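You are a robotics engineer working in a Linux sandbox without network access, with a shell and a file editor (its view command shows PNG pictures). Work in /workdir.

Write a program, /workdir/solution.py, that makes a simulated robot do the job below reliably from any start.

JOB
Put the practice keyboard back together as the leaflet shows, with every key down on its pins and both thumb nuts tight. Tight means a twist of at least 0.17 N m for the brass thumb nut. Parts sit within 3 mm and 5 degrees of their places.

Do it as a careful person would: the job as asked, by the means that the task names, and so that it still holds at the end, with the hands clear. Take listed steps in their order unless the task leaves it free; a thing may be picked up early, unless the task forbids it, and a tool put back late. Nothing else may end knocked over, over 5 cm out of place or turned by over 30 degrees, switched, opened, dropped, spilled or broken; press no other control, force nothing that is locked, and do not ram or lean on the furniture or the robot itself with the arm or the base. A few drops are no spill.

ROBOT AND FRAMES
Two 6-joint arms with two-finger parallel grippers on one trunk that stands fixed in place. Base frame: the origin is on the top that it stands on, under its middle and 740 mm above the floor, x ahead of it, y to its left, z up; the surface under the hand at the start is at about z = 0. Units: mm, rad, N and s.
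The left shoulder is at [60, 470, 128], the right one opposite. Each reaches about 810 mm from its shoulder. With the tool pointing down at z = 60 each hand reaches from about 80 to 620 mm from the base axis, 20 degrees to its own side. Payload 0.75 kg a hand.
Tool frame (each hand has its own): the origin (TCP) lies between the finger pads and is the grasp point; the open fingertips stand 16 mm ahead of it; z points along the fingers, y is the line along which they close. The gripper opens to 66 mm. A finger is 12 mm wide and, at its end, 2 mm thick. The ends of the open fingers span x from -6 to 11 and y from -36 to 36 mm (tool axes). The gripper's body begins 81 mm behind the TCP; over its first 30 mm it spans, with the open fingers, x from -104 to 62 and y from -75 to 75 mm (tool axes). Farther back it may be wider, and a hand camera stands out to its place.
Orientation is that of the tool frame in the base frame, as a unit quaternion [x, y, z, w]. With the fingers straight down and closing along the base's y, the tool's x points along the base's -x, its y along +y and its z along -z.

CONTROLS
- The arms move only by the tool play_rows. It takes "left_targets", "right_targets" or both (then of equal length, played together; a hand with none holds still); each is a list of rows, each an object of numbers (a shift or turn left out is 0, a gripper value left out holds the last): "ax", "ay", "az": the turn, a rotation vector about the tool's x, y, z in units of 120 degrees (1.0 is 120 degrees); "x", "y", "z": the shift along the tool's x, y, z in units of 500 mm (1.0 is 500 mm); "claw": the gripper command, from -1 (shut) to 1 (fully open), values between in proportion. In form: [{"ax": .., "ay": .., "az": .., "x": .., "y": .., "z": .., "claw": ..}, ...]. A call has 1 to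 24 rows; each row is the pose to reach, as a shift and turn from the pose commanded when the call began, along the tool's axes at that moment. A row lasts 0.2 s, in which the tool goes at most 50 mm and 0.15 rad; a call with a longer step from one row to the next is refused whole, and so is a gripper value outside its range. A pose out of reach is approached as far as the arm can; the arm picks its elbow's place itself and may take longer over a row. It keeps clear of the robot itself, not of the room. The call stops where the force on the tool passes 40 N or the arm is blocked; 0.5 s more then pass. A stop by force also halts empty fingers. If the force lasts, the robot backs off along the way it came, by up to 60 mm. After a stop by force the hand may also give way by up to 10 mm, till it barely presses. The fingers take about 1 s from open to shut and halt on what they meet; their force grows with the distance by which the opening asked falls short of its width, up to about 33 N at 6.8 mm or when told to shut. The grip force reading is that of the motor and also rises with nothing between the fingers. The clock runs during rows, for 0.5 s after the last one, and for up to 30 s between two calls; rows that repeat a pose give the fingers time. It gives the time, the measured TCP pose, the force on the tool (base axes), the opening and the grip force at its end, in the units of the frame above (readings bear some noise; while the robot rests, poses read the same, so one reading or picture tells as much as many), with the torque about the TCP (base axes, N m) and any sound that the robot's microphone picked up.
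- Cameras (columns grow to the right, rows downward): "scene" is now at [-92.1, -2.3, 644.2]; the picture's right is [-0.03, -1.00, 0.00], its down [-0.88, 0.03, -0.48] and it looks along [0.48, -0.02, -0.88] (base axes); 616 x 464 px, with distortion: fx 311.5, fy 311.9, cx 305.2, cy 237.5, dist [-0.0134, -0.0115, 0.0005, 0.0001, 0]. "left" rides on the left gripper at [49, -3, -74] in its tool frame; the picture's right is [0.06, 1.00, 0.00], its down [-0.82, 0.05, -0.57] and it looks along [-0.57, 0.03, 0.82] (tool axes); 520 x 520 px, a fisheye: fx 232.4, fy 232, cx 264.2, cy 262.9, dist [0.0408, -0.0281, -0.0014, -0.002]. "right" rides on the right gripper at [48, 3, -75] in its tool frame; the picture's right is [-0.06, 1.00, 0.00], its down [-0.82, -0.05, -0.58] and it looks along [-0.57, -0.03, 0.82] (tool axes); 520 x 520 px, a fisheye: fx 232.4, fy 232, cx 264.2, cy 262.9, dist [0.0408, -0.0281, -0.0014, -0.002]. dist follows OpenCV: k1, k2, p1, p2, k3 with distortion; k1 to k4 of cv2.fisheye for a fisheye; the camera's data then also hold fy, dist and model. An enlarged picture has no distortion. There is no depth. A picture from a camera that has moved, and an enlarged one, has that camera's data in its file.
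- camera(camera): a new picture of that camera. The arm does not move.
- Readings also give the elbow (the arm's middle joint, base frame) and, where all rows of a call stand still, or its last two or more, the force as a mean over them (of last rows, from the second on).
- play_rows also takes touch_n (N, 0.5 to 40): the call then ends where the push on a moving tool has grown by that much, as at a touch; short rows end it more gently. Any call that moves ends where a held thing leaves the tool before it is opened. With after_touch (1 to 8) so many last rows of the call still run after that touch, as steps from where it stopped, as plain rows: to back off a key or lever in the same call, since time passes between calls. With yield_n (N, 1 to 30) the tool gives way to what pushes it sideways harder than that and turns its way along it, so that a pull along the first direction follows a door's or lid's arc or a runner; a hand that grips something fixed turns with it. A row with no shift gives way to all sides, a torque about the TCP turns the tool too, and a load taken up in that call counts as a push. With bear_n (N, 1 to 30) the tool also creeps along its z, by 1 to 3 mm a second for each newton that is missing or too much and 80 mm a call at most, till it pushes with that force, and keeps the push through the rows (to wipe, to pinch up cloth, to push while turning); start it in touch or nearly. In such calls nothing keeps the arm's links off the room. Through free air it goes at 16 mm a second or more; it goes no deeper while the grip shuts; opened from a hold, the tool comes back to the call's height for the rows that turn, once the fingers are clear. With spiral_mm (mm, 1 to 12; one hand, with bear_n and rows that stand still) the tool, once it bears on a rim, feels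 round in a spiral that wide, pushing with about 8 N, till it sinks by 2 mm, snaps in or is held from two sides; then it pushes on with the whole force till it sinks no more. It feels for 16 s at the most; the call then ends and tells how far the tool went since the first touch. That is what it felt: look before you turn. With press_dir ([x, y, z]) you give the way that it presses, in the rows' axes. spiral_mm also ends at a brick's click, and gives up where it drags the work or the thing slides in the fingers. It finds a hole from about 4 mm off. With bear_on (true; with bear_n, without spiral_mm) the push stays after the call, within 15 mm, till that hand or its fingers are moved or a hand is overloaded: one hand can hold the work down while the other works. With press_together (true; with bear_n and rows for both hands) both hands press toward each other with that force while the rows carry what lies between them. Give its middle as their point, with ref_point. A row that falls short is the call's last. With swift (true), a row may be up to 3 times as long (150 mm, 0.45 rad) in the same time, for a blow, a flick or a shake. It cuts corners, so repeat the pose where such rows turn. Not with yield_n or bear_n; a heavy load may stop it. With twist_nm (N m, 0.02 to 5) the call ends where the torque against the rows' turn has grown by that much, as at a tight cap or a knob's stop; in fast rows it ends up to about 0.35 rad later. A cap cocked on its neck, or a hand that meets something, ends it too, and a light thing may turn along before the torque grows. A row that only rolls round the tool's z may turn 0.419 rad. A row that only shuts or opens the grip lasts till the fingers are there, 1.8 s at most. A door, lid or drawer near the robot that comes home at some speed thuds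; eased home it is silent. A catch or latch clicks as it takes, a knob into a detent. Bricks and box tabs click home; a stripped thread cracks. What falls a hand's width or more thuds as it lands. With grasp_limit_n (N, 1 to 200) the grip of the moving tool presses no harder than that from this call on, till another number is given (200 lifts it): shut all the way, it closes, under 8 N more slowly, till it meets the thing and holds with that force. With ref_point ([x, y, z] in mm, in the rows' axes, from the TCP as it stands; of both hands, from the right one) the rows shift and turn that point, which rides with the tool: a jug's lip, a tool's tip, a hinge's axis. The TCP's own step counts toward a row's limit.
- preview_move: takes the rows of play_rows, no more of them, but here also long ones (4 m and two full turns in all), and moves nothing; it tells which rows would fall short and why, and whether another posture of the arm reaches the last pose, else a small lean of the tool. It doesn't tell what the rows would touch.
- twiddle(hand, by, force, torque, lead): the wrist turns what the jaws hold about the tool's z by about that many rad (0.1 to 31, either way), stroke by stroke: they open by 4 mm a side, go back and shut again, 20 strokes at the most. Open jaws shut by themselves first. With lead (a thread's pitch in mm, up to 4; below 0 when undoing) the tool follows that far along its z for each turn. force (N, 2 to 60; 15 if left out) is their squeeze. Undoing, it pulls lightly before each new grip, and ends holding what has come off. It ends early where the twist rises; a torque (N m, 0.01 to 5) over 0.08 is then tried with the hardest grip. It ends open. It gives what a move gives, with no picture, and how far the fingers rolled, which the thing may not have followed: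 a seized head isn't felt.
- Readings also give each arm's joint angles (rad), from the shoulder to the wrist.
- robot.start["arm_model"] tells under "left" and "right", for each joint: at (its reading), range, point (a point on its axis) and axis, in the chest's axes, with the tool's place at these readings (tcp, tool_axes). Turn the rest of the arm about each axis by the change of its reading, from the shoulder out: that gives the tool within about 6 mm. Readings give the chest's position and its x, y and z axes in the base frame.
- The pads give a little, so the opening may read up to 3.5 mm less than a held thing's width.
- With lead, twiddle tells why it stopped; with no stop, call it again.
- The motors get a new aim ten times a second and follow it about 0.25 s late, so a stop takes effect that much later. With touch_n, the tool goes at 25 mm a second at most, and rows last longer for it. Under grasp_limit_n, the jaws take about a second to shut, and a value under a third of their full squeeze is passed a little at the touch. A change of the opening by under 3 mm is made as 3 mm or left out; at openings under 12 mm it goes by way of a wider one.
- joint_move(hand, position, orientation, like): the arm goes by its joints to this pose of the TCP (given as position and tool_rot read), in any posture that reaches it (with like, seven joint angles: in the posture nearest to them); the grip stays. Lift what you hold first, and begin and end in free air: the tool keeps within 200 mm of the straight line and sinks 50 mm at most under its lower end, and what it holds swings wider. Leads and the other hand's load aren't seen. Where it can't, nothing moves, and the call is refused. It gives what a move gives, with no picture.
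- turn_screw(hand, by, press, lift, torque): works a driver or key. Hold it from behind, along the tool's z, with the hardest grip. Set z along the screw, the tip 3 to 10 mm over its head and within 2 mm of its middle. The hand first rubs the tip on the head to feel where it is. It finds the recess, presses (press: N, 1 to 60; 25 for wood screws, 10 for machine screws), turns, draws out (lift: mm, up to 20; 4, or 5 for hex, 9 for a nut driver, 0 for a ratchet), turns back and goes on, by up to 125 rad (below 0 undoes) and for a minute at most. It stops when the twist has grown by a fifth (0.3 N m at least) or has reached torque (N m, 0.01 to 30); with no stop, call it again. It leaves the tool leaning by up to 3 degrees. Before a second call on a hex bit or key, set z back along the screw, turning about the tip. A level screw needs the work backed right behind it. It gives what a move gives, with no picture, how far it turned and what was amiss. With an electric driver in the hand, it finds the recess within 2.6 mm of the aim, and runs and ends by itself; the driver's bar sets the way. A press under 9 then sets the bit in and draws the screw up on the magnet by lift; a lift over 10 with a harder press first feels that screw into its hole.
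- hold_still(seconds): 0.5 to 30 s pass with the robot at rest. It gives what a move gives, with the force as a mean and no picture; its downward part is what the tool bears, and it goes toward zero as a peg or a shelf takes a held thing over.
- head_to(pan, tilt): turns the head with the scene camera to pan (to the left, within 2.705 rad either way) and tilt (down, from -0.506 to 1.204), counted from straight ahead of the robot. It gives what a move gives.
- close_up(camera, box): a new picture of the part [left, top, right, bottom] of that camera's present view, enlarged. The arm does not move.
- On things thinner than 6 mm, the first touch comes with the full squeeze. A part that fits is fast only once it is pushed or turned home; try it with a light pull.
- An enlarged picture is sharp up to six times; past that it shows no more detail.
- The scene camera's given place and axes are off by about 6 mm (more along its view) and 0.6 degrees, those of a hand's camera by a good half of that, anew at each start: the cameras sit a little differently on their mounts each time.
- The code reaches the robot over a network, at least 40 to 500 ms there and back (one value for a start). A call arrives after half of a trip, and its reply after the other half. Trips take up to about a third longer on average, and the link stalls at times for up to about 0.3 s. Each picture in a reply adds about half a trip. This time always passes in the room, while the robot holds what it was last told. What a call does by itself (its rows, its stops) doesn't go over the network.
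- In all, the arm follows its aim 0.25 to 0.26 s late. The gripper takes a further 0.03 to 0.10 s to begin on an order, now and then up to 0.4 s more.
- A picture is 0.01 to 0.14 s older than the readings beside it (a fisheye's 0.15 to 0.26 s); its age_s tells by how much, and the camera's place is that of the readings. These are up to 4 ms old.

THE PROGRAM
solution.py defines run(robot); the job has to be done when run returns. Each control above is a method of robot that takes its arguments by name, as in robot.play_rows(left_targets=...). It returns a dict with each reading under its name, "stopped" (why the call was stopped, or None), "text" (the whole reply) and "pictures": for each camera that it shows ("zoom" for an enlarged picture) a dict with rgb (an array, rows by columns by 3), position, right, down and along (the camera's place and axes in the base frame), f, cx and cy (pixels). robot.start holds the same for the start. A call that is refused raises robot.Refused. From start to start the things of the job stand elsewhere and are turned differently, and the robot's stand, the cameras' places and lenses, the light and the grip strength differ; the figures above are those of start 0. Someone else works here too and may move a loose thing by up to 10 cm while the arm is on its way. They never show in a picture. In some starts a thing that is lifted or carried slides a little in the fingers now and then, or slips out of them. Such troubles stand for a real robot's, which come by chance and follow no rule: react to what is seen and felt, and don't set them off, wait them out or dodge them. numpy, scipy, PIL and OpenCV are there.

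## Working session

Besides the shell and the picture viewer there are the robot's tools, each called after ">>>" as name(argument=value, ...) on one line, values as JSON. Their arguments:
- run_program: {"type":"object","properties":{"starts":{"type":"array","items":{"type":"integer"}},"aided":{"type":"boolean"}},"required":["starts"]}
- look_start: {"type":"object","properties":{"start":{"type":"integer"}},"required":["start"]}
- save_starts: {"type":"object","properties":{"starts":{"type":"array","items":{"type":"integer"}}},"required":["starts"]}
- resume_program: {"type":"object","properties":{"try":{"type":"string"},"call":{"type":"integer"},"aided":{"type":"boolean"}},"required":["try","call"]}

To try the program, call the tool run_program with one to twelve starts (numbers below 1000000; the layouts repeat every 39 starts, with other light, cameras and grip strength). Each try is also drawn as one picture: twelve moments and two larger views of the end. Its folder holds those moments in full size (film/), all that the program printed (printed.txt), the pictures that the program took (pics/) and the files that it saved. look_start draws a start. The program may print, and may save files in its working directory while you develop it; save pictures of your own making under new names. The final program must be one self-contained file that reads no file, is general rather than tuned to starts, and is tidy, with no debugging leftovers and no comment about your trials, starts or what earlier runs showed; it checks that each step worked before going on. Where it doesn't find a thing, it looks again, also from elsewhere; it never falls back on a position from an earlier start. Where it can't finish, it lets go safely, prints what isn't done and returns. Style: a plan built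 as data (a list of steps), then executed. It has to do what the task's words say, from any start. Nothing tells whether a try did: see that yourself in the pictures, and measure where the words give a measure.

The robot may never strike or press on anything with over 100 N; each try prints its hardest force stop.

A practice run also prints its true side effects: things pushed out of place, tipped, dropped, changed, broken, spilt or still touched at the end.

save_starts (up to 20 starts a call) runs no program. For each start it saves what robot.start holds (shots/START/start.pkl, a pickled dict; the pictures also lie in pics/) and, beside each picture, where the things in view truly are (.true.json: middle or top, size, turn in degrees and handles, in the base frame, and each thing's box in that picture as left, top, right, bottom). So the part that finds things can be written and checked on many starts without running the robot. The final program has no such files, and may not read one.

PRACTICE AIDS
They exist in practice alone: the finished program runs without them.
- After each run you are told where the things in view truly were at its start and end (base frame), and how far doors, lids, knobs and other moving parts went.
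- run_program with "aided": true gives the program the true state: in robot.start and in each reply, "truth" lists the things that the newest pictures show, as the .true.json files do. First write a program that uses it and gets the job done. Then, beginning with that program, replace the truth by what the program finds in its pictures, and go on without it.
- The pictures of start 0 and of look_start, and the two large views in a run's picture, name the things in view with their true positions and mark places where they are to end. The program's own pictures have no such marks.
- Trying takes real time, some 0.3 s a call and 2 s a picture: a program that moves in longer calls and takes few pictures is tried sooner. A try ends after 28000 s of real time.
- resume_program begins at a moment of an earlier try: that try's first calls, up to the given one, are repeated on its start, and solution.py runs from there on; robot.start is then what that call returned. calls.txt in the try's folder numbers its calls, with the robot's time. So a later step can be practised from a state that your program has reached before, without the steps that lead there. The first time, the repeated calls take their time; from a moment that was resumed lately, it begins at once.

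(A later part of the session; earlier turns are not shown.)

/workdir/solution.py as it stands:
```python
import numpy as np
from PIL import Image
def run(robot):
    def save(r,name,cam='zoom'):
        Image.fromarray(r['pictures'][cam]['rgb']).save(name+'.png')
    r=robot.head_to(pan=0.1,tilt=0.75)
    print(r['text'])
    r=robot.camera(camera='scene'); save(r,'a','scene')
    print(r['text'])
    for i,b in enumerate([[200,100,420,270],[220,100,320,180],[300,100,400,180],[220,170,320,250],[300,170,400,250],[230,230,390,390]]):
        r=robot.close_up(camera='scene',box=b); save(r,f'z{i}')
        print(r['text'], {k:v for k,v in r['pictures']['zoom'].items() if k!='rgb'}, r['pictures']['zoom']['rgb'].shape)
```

```bash
cd /workdir; ls -R runs/004_start1; cat runs/004_start1/calls.txt
```

```text
runs/004_start1:
a.png
calls.txt
film
film.png
pics
printed.txt
solution.py
z0.png
z1.png
z2.png
z3.png
z4.png
z5.png

runs/004_start1/film:
00_0s.png
01_0s.png
02_0s.png
03_1s.png
04_1s.png
05_1s.png
06_1s.png
07_1s.png
08_1s.png
09_3s.png
10_3s.png
11_3s.png

runs/004_start1/pics:
000_left.json
000_left.png
000_right.json
000_right.png
000_scene.json
000_scene.png
002_scene.json
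002_scene.png
003_zoom.json
003_zoom.png
004_zoom.json
004_zoom.png
005_zoom.json
005_zoom.png
006_zoom.json
006_zoom.png
007_zoom.json
007_zoom.png
008_zoom.json
008_zoom.png
1 1.3 s head_to
2 1.4 s camera
3 1.7 s close_up
4 2.0 s close_up
5 2.3 s close_up
6 2.5 s close_up
7 2.8 s close_up
8 3.0 s close_up
```

View /workdir/runs/004_start1/film.png

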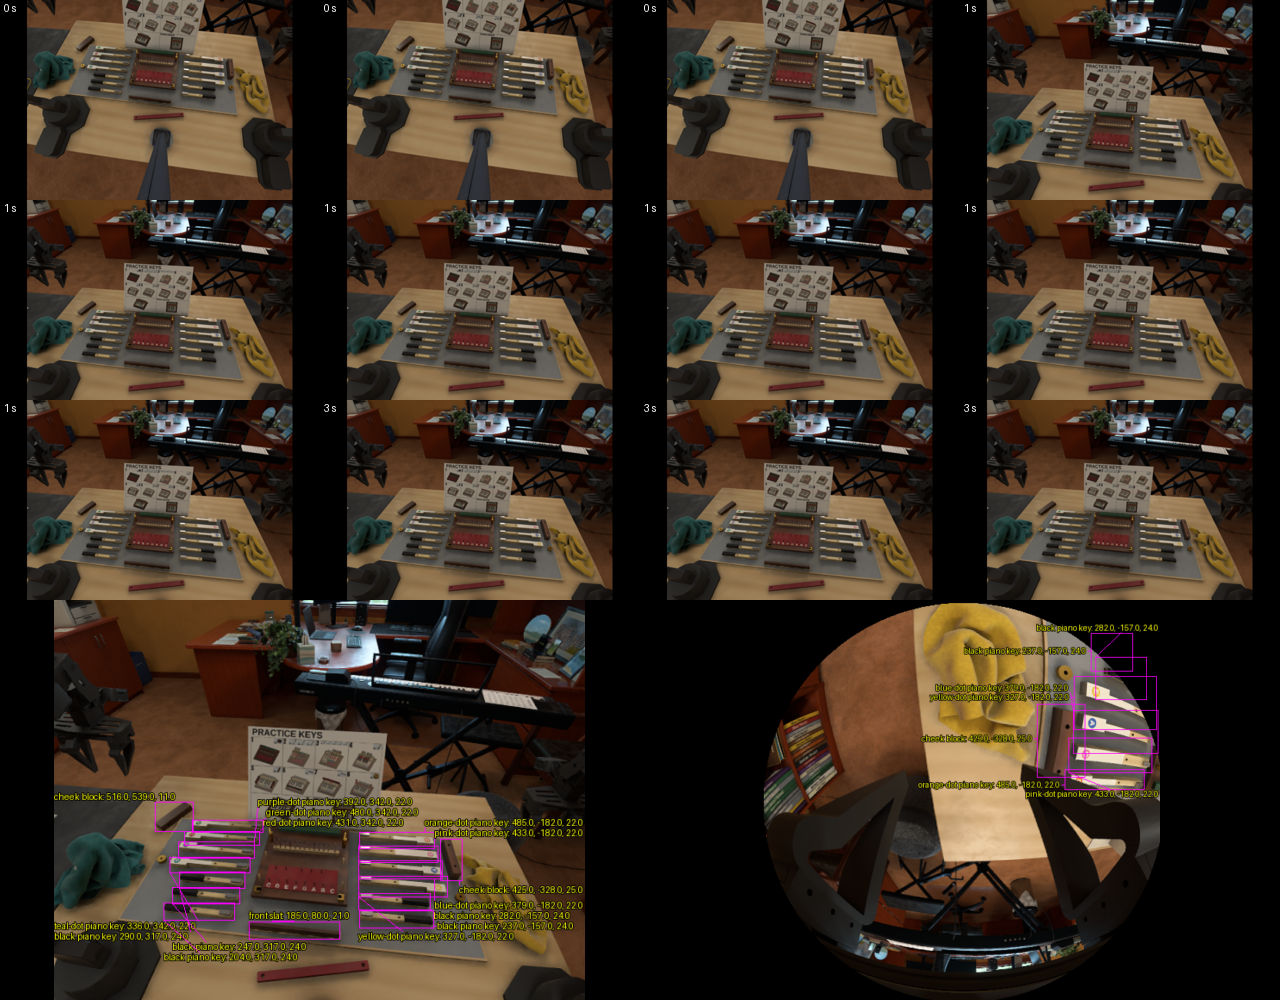

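```bash
cd /workdir; cat > mont.py <<'E'
import sys
from PIL import Image
def mont(files,out,cols=2,scale=1.0):
    ims=[Image.open(f).convert('RGB') for f in files]
    w=max(i.width for i in ims);h=max(i.height for i in ims)
    rows=(len(ims)+cols-1)//cols
    M=Image.new('RGB',(w*cols,h*rows))
    for k,i in enumerate(ims): M.paste(i,((k%cols)*w,(k//cols)*h))
    if scale!=1: M=M.resize((int(M.width*scale),int(M.height*scale)),Image.LANCZOS)
    M.save(out)
if __name__=='__main__':
    mont(sys.argv[4:],sys.argv[1],int(sys.argv[2]),float(sys.argv[3]))
E
cd runs/004_start1; python3 ../../mont.py /tmp/m.png 2 1 z0.png z3.png z4.png z5.png
```

```text
(no output)
```

View /tmp/m.png

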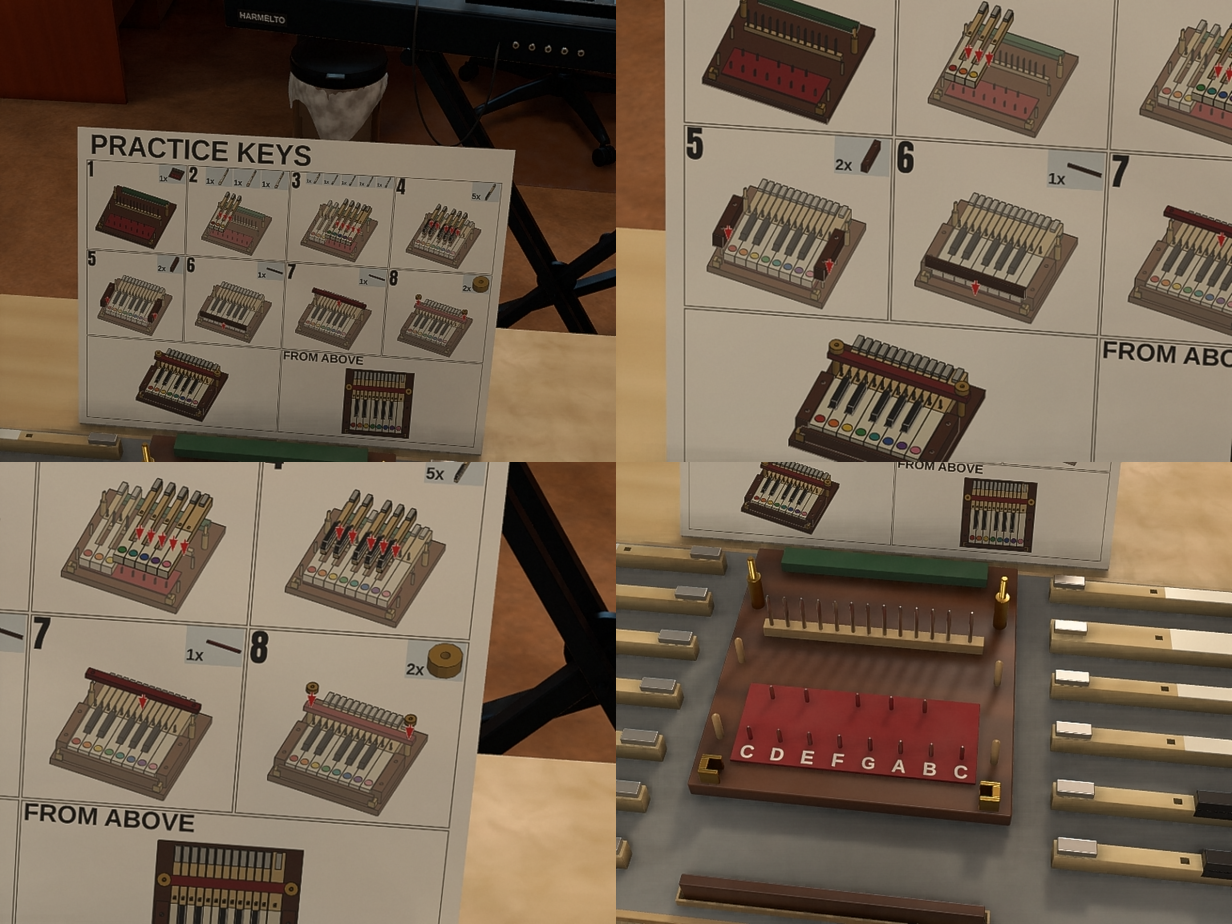

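```bash
cd /workdir; mkdir -p dev; cat > dev/base.py <<'E'
import numpy as np, cv2, json, time
from scipy.spatial.transform import Rotation as Rot
from PIL import Image

def cam_R(c):
    R=np.array([c['right'],c['down'],c['along']],float).T
    u,_,vt=np.linalg.svd(R)
    return u@vt
def project(c,P):
    P=np.atleast_2d(np.asarray(P,float))
    q=(P-np.asarray(c['position']))@cam_R(c)
    m=c.get('model'); f=c['f']; fy=c.get('fy',f)
    if m=='fisheye':
        r=np.hypot(q[:,0],q[:,1]); th=np.arctan2(r,q[:,2]); k=c['dist']
        td=th*(1+k[0]*th**2+k[1]*th**4+k[2]*th**6+k[3]*th**8)
        s=td/np.maximum(r,1e-9)
        return np.c_[c['cx']+f*q[:,0]*s,c['cy']+fy*q[:,1]*s]
    x=q[:,0]/q[:,2];y=q[:,1]/q[:,2]
    if m=='radial':
        k1,k2,p1,p2,k3=c['dist'];r2=x*x+y*y;s=1+k1*r2+k2*r2**2+k3*r2**3
        x,y=x*s+2*p1*x*y+p2*(r2+2*x*x),y*s+p1*(r2+2*y*y)+2*p2*x*y
    return np.c_[c['cx']+f*x,c['cy']+fy*y]
def rays(c,uv):
    uv=np.atleast_2d(np.asarray(uv,float))
    m=c.get('model'); f=c['f']; fy=c.get('fy',f)
    x=(uv[:,0]-c['cx'])/f;y=(uv[:,1]-c['cy'])/fy
    if m=='fisheye':
        td=np.hypot(x,y);k=c['dist'];th=td.copy()
        for _ in range(10): th=td/(1+k[0]*th**2+k[1]*th**4+k[2]*th**6+k[3]*th**8)
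        s=np.sin(th)/np.maximum(td,1e-9)
        d=np.c_[x*s,y*s,np.cos(th)]
    else:
        if m=='radial':
            k1,k2,p1,p2,k3=c['dist'];x0,y0=x.copy(),y.copy()
            for _ in range(8):
                r2=x*x+y*y;s=1+k1*r2+k2*r2**2+k3*r2**3
                x,y=(x0-2*p1*x*y-p2*(r2+2*x*x))/s,(y0-p1*(r2+2*y*y)-2*p2*x*y)/s
        d=np.c_[x,y,np.ones_like(x)];d/=np.linalg.norm(d,axis=1)[:,None]
    return d@cam_R(c).T
def on_plane(c,uv,z):
    d=rays(c,uv);p=np.asarray(c['position'],float)
    return p+d*((z-p[2])/d[:,2])[:,None]
def load(path):
    c=json.load(open(path+'.json'));c['rgb']=np.array(Image.open(path+'.png').convert('RGB'));return c
DOWN=np.diag([-1.,1,-1])
def Rz(a): return Rot.from_euler('z',a).as_matrix()
def Ry(a): return Rot.from_euler('y',a).as_matrix()
def Rx(a): return Rot.from_euler('x',a).as_matrix()
class Arm:
    def __init__(s,robot,side):
        s.r=robot;s.side=side;st=robot.start
        s.p=np.array(st[side+'_position'],float);s.R=Rot.from_quat(st[side+'_tool_rot']).as_matrix()
        s.last=st
    def rows(s,p,R,n=None,claw=None,step=45,ast=0.14):
        d=s.R.T@(np.array(p,float)-s.p);rv=Rot.from_matrix(s.R.T@R).as_rotvec()
        n=n or max(1,int(np.ceil(max(np.linalg.norm(d)/step,np.linalg.norm(rv)/ast))))
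        out=[]
        for i in range(1,n+1):
            t=i/n;a=rv*t/(2*np.pi/3);x=d*t/500
            o=dict(ax=a[0],ay=a[1],az=a[2],x=x[0],y=x[1],z=x[2])
            if claw is not None:o['claw']=claw
            out.append({k:float(v) for k,v in o.items()})
        return out
    def go(s,p,R=None,n=None,claw=None,step=45,**kw):
        R=s.R if R is None else R
        rows=s.rows(p,R,n,claw,step)
        if len(rows)>24:
            rv=Rot.from_matrix(s.R.T@R).as_rotvec()
            s.go((s.p+np.array(p))/2,s.R@Rot.from_rotvec(rv/2).as_matrix(),claw=claw,step=step)
            return s.go(p,R,claw=claw,step=step,**kw)
        r=s.r.play_rows(**{s.side+'_targets':rows},**kw)
        s.p=np.array(p,float);s.R=R;s.last=r
        return r
    def meas(s,r=None):
        r=r or s.last
        return np.array(r[s.side+'_position']),Rot.from_quat(r[s.side+'_tool_rot']).as_matrix()
E
cat > dev/e1.py <<'E'
def run(robot):
    r=robot.head_to(pan=0.15,tilt=0.95)
    r=robot.camera(camera='scene'); c=r['pictures']['scene']
    print(r.keys())
    print(r.get('truth'))
    def z(P,w=102):
        u,v=project(c,P)[0]
        r=robot.close_up(camera='scene',box=[int(u-w/2),int(v-w*.375),int(u+w/2),int(v+w*.375)])
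    for P in [(420,80,30),(310,80,20),(460,-180,20),(350,-180,20),(260,-160,20),(400,-330,20),(460,340,20),(360,340,20),(250,320,20),(516,539,10),(340,480,10),(185,80,20),(100,60,10)]:
        z(P)
E
cat dev/base.py dev/e1.py > solution.py
```

```text
(no output)
```

>>> run_program(starts=[1], aided=true)

```text
start 1: the program ran to its end; ended at 3 s after 15 calls; force stops 0; side effects: none; picture: runs/005_start1/film.png
truly, at the start (base frame, mm): red-dot piano key middle [431.0, 342.0, 22.0], turned 180.0 degrees; orange-dot piano key middle [485.0, -182.0, 22.0], turned 0.0 degrees; yellow-dot piano key middle [327.0, -182.0, 22.0], turned 0.0 degrees; green-dot piano key middle [480.0, 342.0, 22.0], turned 180.0 degrees; teal-dot piano key middle [336.0, 342.0, 22.0], turned -180.0 degrees; blue-dot piano key middle [379.0, -182.0, 22.0], turned 0.0 degrees; purple-dot piano key middle [392.0, 342.0, 22.0], turned -180.0 degrees; pink-dot piano key middle [433.0, -182.0, 22.0], turned 0.0 degrees; black piano key middle [290.0, 317.0, 24.0], turned -180.0 degrees; black piano key middle [247.0, 317.0, 24.0], turned 180.0 degrees; black piano key middle [204.0, 317.0, 24.0], turned 180.0 degrees; black piano key middle [282.0, -157.0, 24.0], turned 0.0 degrees; black piano key middle [237.0, -157.0, 24.0], turned 0.0 degrees; cheek block middle [516.0, 539.0, 11.0], turned -115.0 degrees; cheek block middle [425.0, -328.0, 25.0], turned -90.0 degrees; front slat middle [185.0, 80.0, 21.0], turned -90.0 degrees
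truly, at the end (base frame, mm): red-dot piano key middle [431.0, 342.0, 22.0], turned 180.0 degrees; orange-dot piano key middle [485.0, -182.0, 22.0], turned 0.0 degrees; yellow-dot piano key middle [327.0, -182.0, 22.0], turned 0.0 degrees; green-dot piano key middle [480.0, 342.0, 22.0], turned 180.0 degrees; teal-dot piano key middle [336.0, 342.0, 22.0], turned -180.0 degrees; blue-dot piano key middle [379.0, -182.0, 22.0], turned 0.0 degrees; purple-dot piano key middle [392.0, 342.0, 22.0], turned -180.0 degrees; pink-dot piano key middle [433.0, -182.0, 22.0], turned 0.0 degrees; black piano key middle [290.0, 317.0, 24.0], turned -180.0 degrees; black piano key middle [247.0, 317.0, 24.0], turned 180.0 degrees; black piano key middle [204.0, 317.0, 24.0], turned 180.0 degrees; black piano key middle [282.0, -157.0, 24.0], turned 0.0 degrees; black piano key middle [237.0, -157.0, 24.0], turned 0.0 degrees; cheek block middle [516.0, 539.0, 11.0], turned -115.0 degrees; cheek block middle [425.0, -328.0, 25.0], turned -90.0 degrees; front slat middle [185.0, 80.0, 21.0], turned -90.0 degrees
dict_keys(['stopped', 'text', 'taken', 'truth', 'pictures'])
[{'name': 'red-dot piano key', 'centre': [431.0, 342.0, 22.0], 'size': [22.0, 220.0, 27.0], 'yaw': 180.0, 'tilt': 0, 'foot_top_z': [8.0, 35.0]}, {'name': 'orange-dot piano key', 'centre': [485.0, -182.0, 22.0], 'size': [22.0, 220.0, 27.0], 'yaw': 0.0, 'tilt': 0, 'foot_top_z': [8.0, 35.0]}, {'name': 'yellow-dot piano key', 'centre': [327.0, -182.0, 22.0], 'size': [22.0, 220.0, 27.0], 'yaw': 0.0, 'tilt': 0, 'foot_top_z': [8.0, 35.0]}, {'name': 'green-dot piano key', 'centre': [480.0, 342.0, 22.0], 'size': [22.0, 220.0, 27.0], 'yaw': 180.0, 'tilt': 0, 'foot_top_z': [8.0, 35.0]}, {'name': 'teal-dot piano key', 'centre':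 [336.0, 342.0, 22.0], 'size': [22.0, 220.0, 27.0], 'yaw': -180.0, 'tilt': 0, 'foot_top_z': [8.0, 35.0]}, {'name': 'blue-dot piano key', 'centre': [379.0, -182.0, 22.0], 'size': [22.0, 220.0, 27.0], 'yaw': 0.0, 'tilt': 0, 'foot_top_z': [8.0, 35.0]}, {'name': 'purple-dot piano key', 'centre': [392.0, 342.0, 22.0], 'size': [22.0, 220.0, 27.0], 'yaw': -180.0, 'tilt': 0, 'foot_top_z': [8.0, 35.0]}, {'name': 'pink-dot piano key', 'centre': [433.0, -182.0, 22.0], 'size': [22.0, 220.0, 27.0], 'yaw': 0.0, 'tilt': 0, 'foot_top_z': [8.0, 35.0]}, {'name': 'black piano key', 'centre': [290.0, 317.0, 24.0], 'size': [12.0, 170.0, 31.0], 'yaw': -180.0, 'tilt': 0, 'foot_top_z': [8.0, 39.0]}, {'name': 'black piano key', 'centre': [247.0, 317.0, 24.0], 'size': [12.0, 170.0, 31.0], 'yaw': 180.0, 'tilt': 0, 'foot_top_z': [8.0, 39.0]}, {'name': 'black piano key', 'centre': [204.0, 317.0, 24.0], 'size': [12.0, 170.0, 31.0], 'yaw': 180.0, 'tilt': 0, 'foot_top_z': [8.0, 39.0]}, {'name': 'black piano key', 'centre': [282.0, -157.0, 24.0], 'size': [12.0, 170.0, 31.0], 'yaw': 0.0, 'tilt': 0, 'foot_top_z': [8.0, 39.0]}, {'name': 'black piano key', 'centre': [237.0, -157.0, 24.0], 'size': [12.0, 170.0, 31.0], 'yaw': 0.0, 'tilt': 0, 'foot_top_z': [8.0, 39.0]}, {'name': 'cheek block', 'centre': [516.0, 539.0, 11.0], 'size': [22.0, 118.0, 34.0], 'yaw': -115.0, 'tilt': 90, 'foot_top_z': [0.0, 22.0]}, {'name': 'cheek block', 'centre': [425.0, -328.0, 25.0], 'size': [22.0, 118.0, 34.0], 'yaw': -90.0, 'tilt': 0, 'foot_top_z': [8.0, 42.0]}, {'name': 'front slat', 'centre': [185.0, 80.0, 21.0], 'size': [210.0, 8.0, 26.0], 'yaw': -90.0, 'tilt': 0, 'foot_top_z': [8.0, 34.0]}]
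```

```bash
cd /workdir/runs/005_start1/pics; python3 ../../../mont.py /tmp/m.png 2 1 003_zoom.png 004_zoom.png 005_zoom.png 006_zoom.png 007_zoom.png 008_zoom.png;  python3 ../../../mont.py /tmp/m2.png 2 1 009_zoom.png 010_zoom.png 012_zoom.png 013_zoom.png 014_zoom.png 015_zoom.png
```

```text
(no output)
```

View /tmp/m.png

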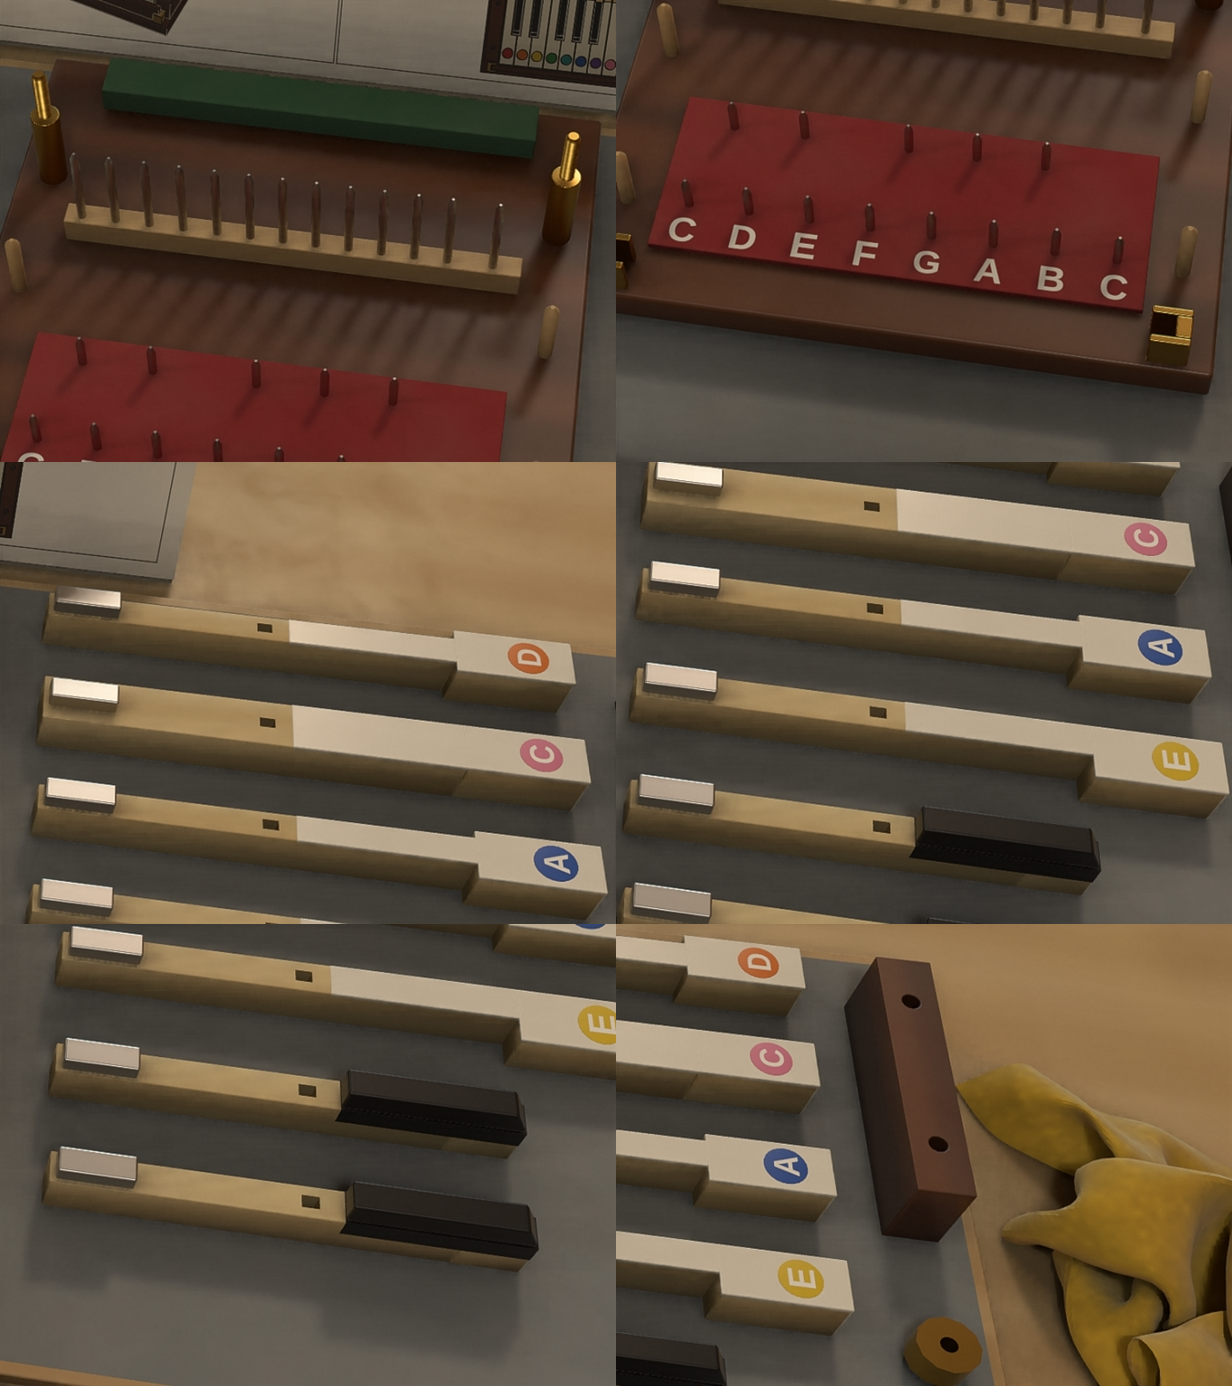

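View /tmp/m2.png

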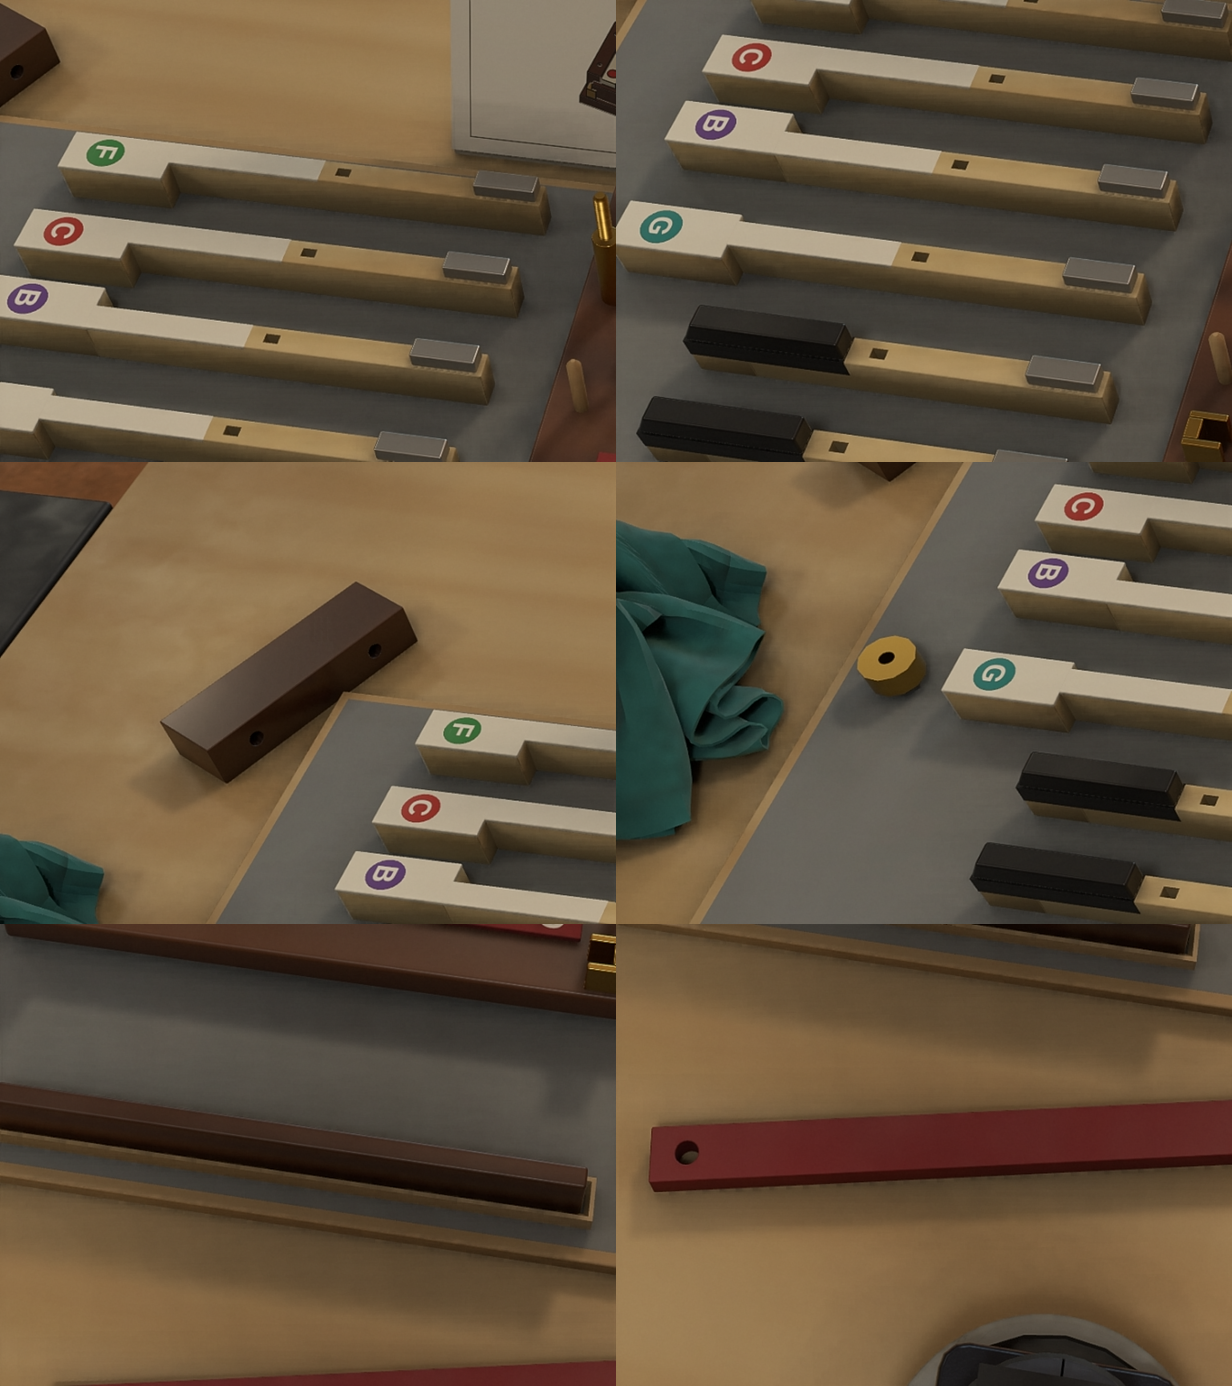

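```bash
cd /workdir; cat > dev/tv.py <<'E'
import sys; sys.path.insert(0,'/workdir/dev')
from base import *
def top(c,x0,x1,y0,y1,z,res):
    xs=np.arange(x1,x0,-res);ys=np.arange(y1,y0,-res)
    X,Y=np.meshgrid(xs,ys,indexing='ij')
    uv=project(c,np.c_[X.ravel(),Y.ravel(),np.full(X.size,z)]).astype(np.float32).reshape(*X.shape,2)
    return cv2.remap(c['rgb'],uv[...,0],uv[...,1],cv2.INTER_CUBIC)
if __name__=='__main__':
    for part,rg in enumerate([range(0,20),range(20,39)]):
        ims=[]
        for s in rg:
            c=load(f'/workdir/shots/{s}/pics/000_scene')
            im=top(c,-30,640,-620,640,15,2.6).copy()
            im=np.clip(im*1.35,0,255).astype(np.uint8)
            cv2.putText(im,str(s),(3,18),0,0.7,(255,255,0),2);ims.append(im)
        while len(ims)%4: ims.append(ims[0]*0)
        Image.fromarray(np.vstack([np.hstack(ims[i:i+4]) for i in range(0,len(ims),4)])).save(f'/tmp/all{part}.png')
E
python3 dev/tv.py
```

```text
(no output)
```

View /tmp/all0.png

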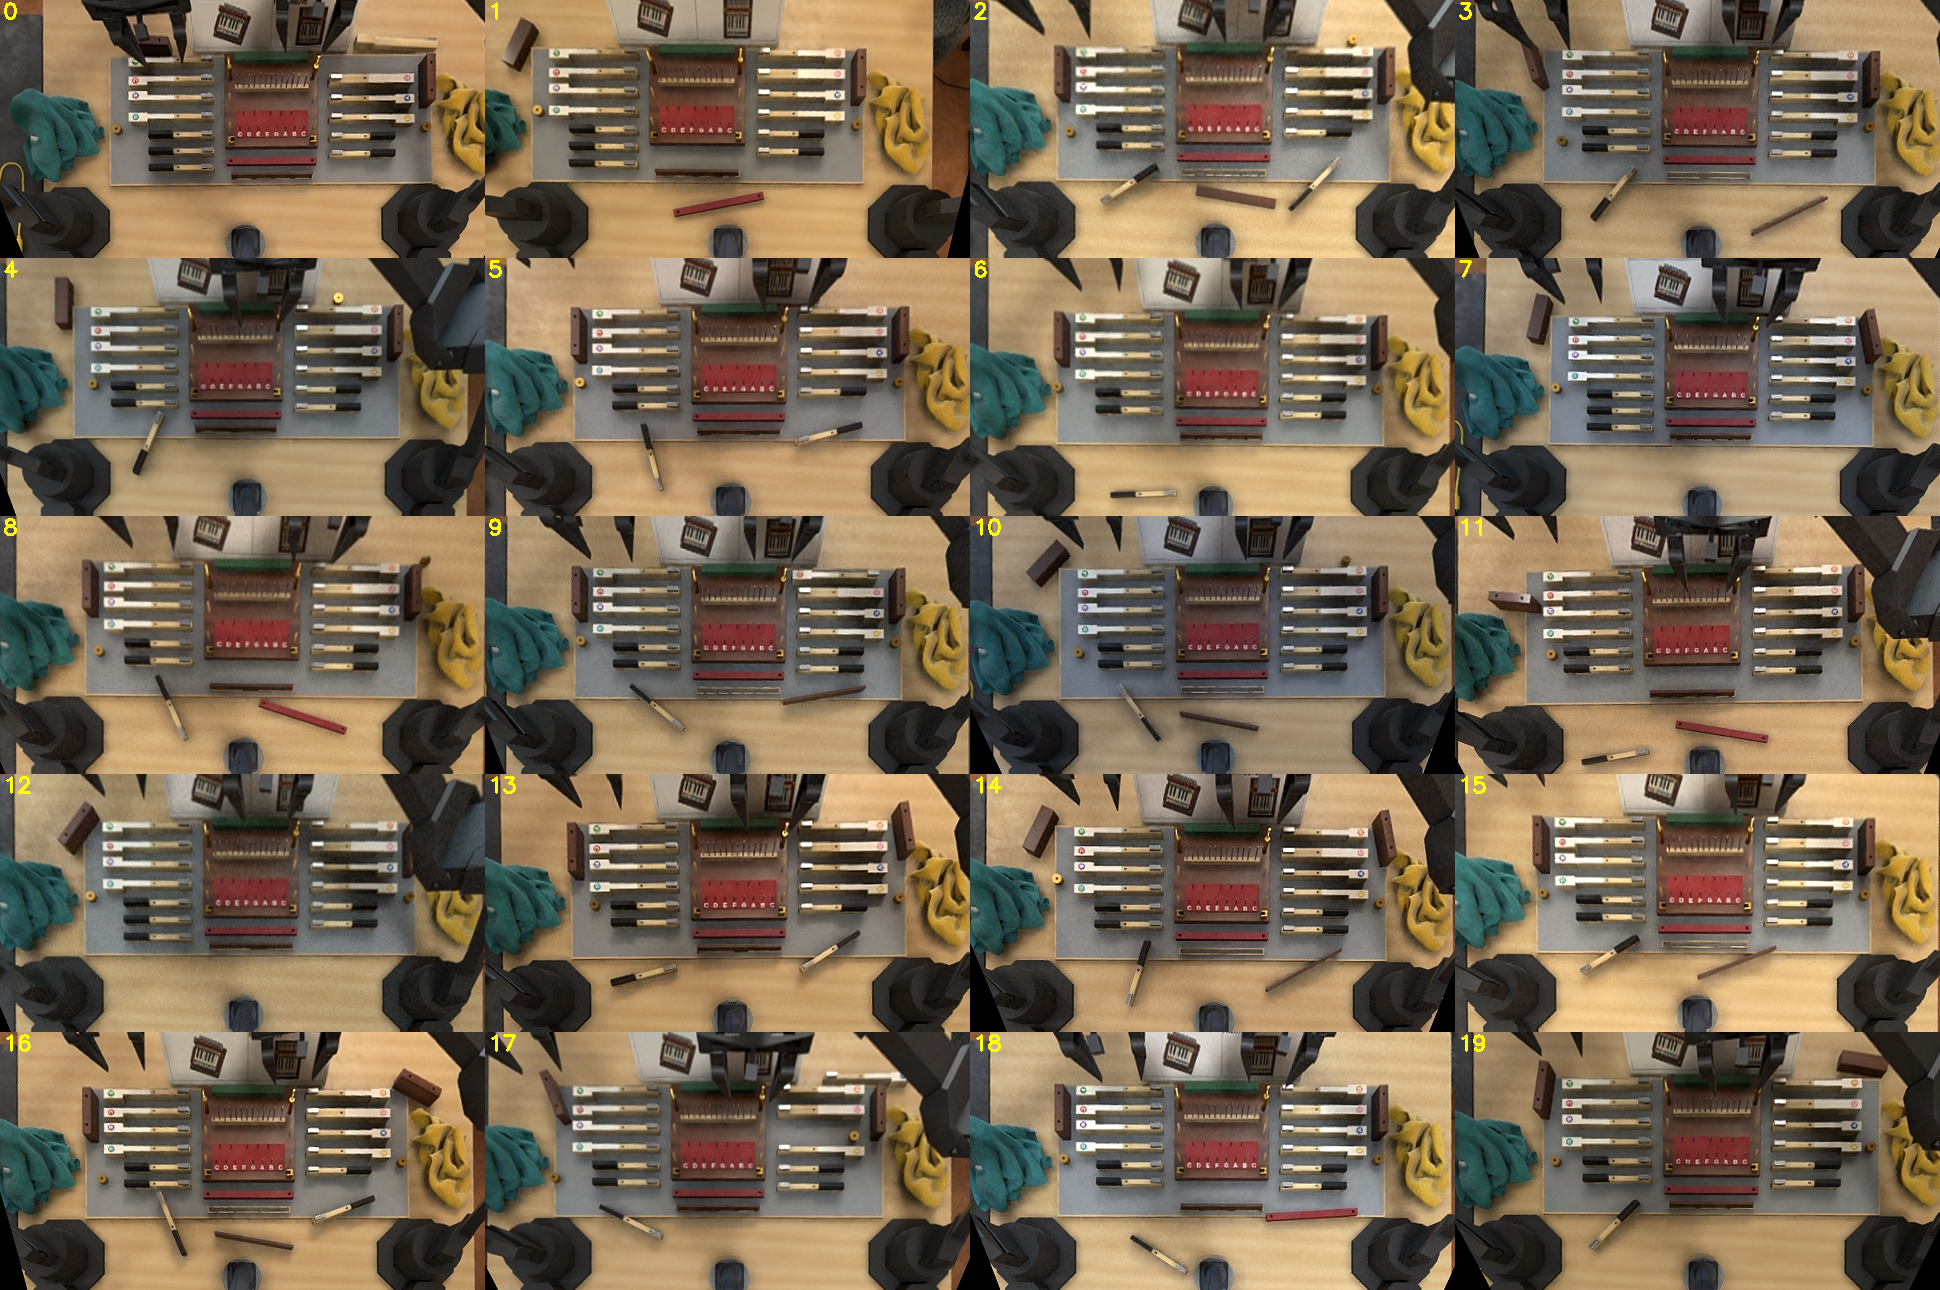

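View /tmp/all1.png

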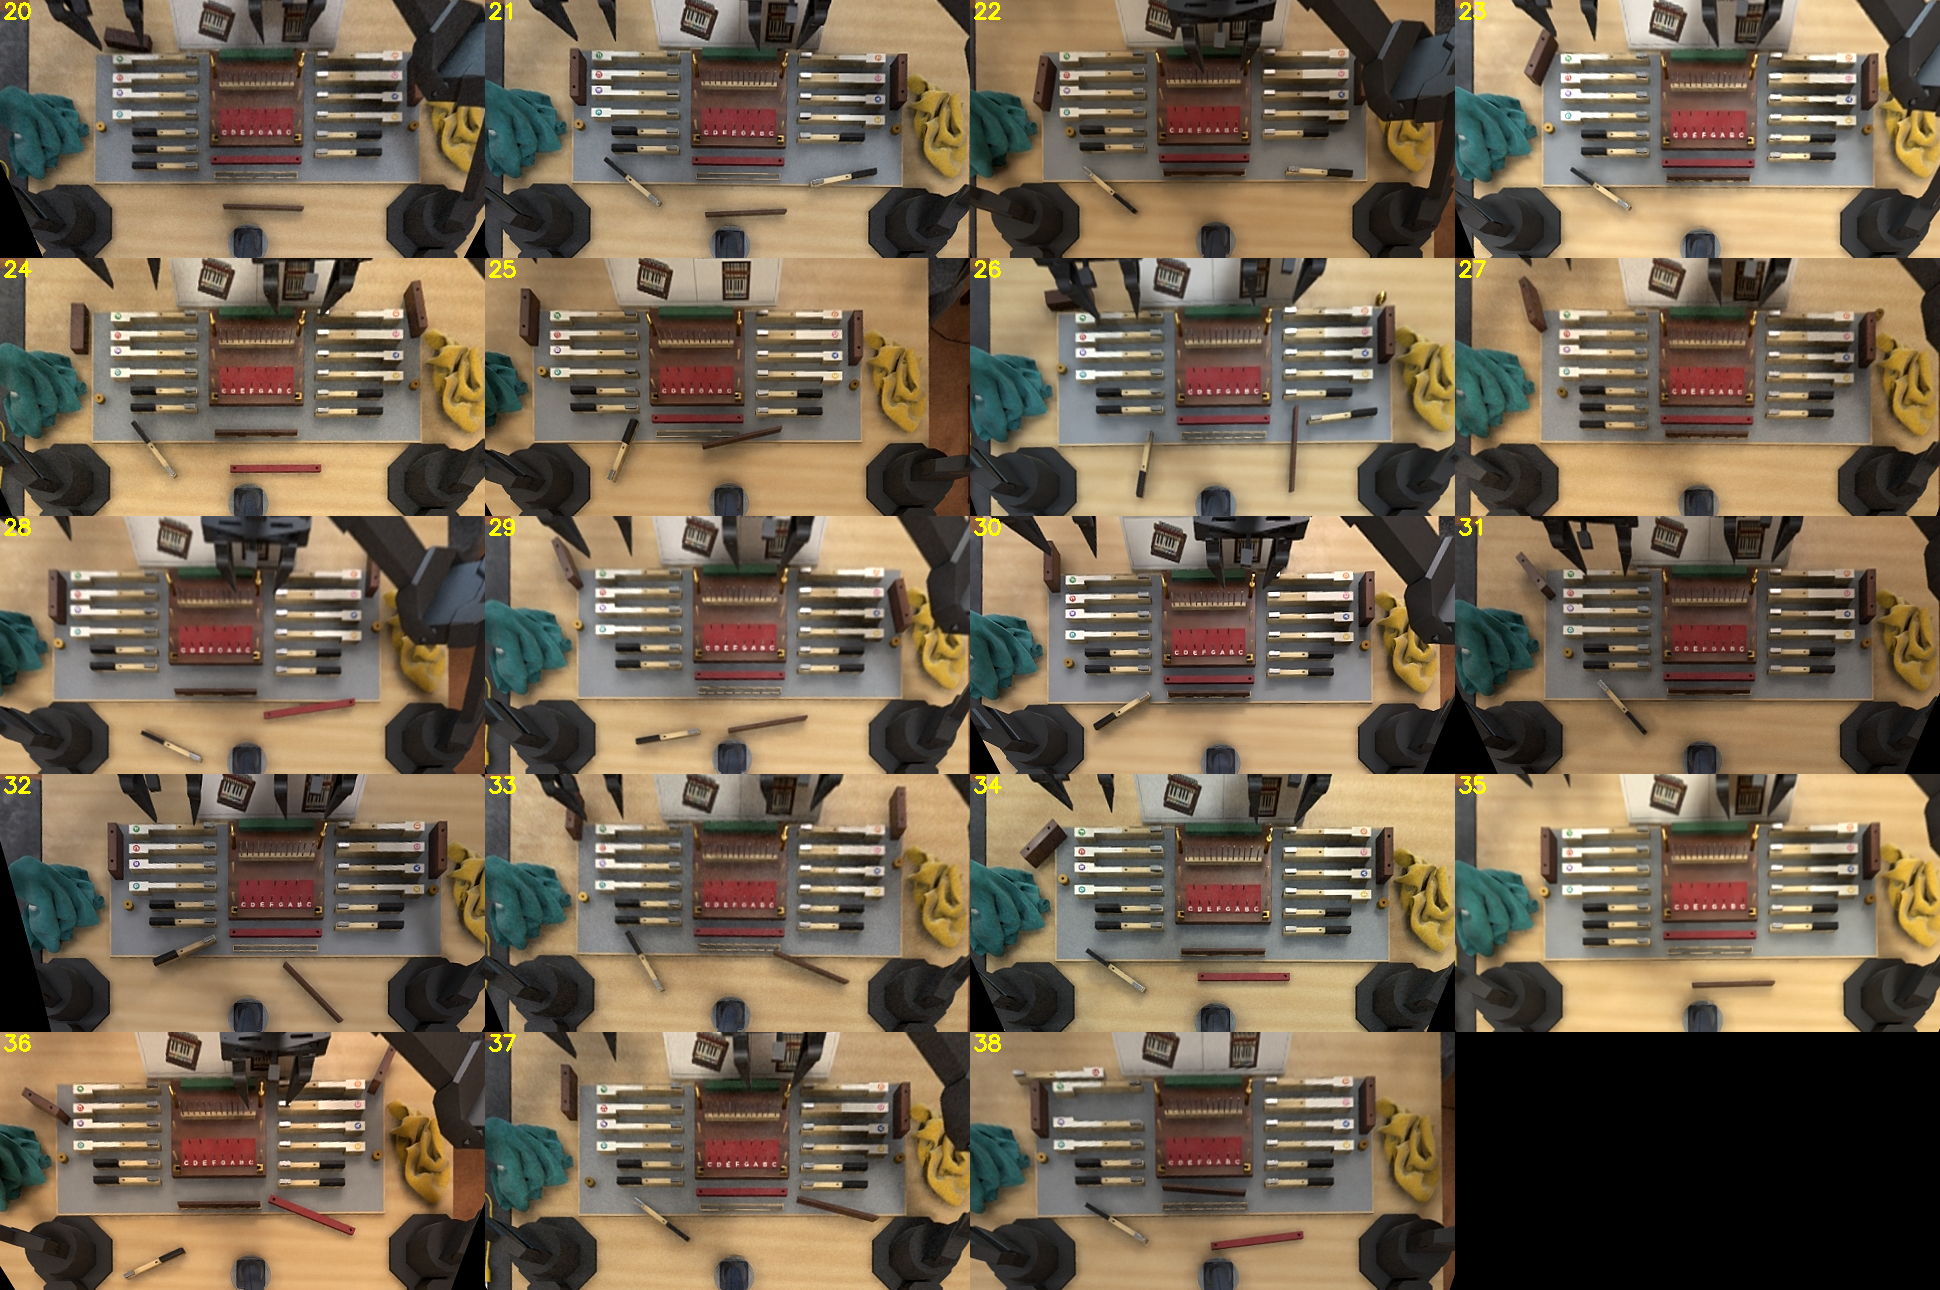

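```bash
cd /workdir; cat > dev/e2.py <<'E'
def run(robot):
    np.set_printoptions(precision=2,suppress=True)
    t0=time.time()
    A=Arm(robot,'left')
    r=robot.head_to(pan=0.15,tilt=0.85)
    print(robot.preview_move(left_targets=A.rows((330,80,160),DOWN,n=2))['text'])
    def rep(r,tag):
        p,R=A.meas(r)
        print(tag,'t',r['t'],'real %.1f'%(time.time()-t0),'err',p-A.p,np.degrees(Rot.from_matrix(R@A.R.T).as_rotvec()),r['left_ft_force'],r['stopped'],list(r['pictures']))
    for p,R in [((330,80,160),DOWN),((400,80,130),DOWN@Ry(0.0)),((300,80,130),DOWN),((380,180,130),Rz(-1.2)@DOWN),((330,120,200),Ry(0.5)@DOWN)]:
        r=A.go(p,R);rep(r,'go')
        r=robot.hold_still(seconds=0.5);rep(r,'hold')
        r=robot.camera(camera='left')
        r=robot.close_up(camera='left',box=[110,60,410,360])
        print('real %.1f'%(time.time()-t0),r['text'])
    print(r['text'])
    r=robot.camera(camera='scene')
    r=robot.close_up(camera='scene',box=[200,0,420,165])
    r=A.go((330,120,120),DOWN);rep(r,'go');print(r['text'])
    for d in [(1,0,0)]*6+[(-1,0,0)]*6+[(0,1,0)]*6+[(0,-1,0)]*6+[(0,0,1)]*6+[(0,0,-1)]*6:
        r=A.go(A.p+np.array(d)*1.5);p,R=A.meas(r);print(d,A.p,p,np.degrees(Rot.from_matrix(R@A.R.T).as_rotvec()),r['left_ft_force'])
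    print('real %.1f'%(time.time()-t0))
E
cat dev/base.py dev/e2.py > solution.py
```

```text
(no output)
```

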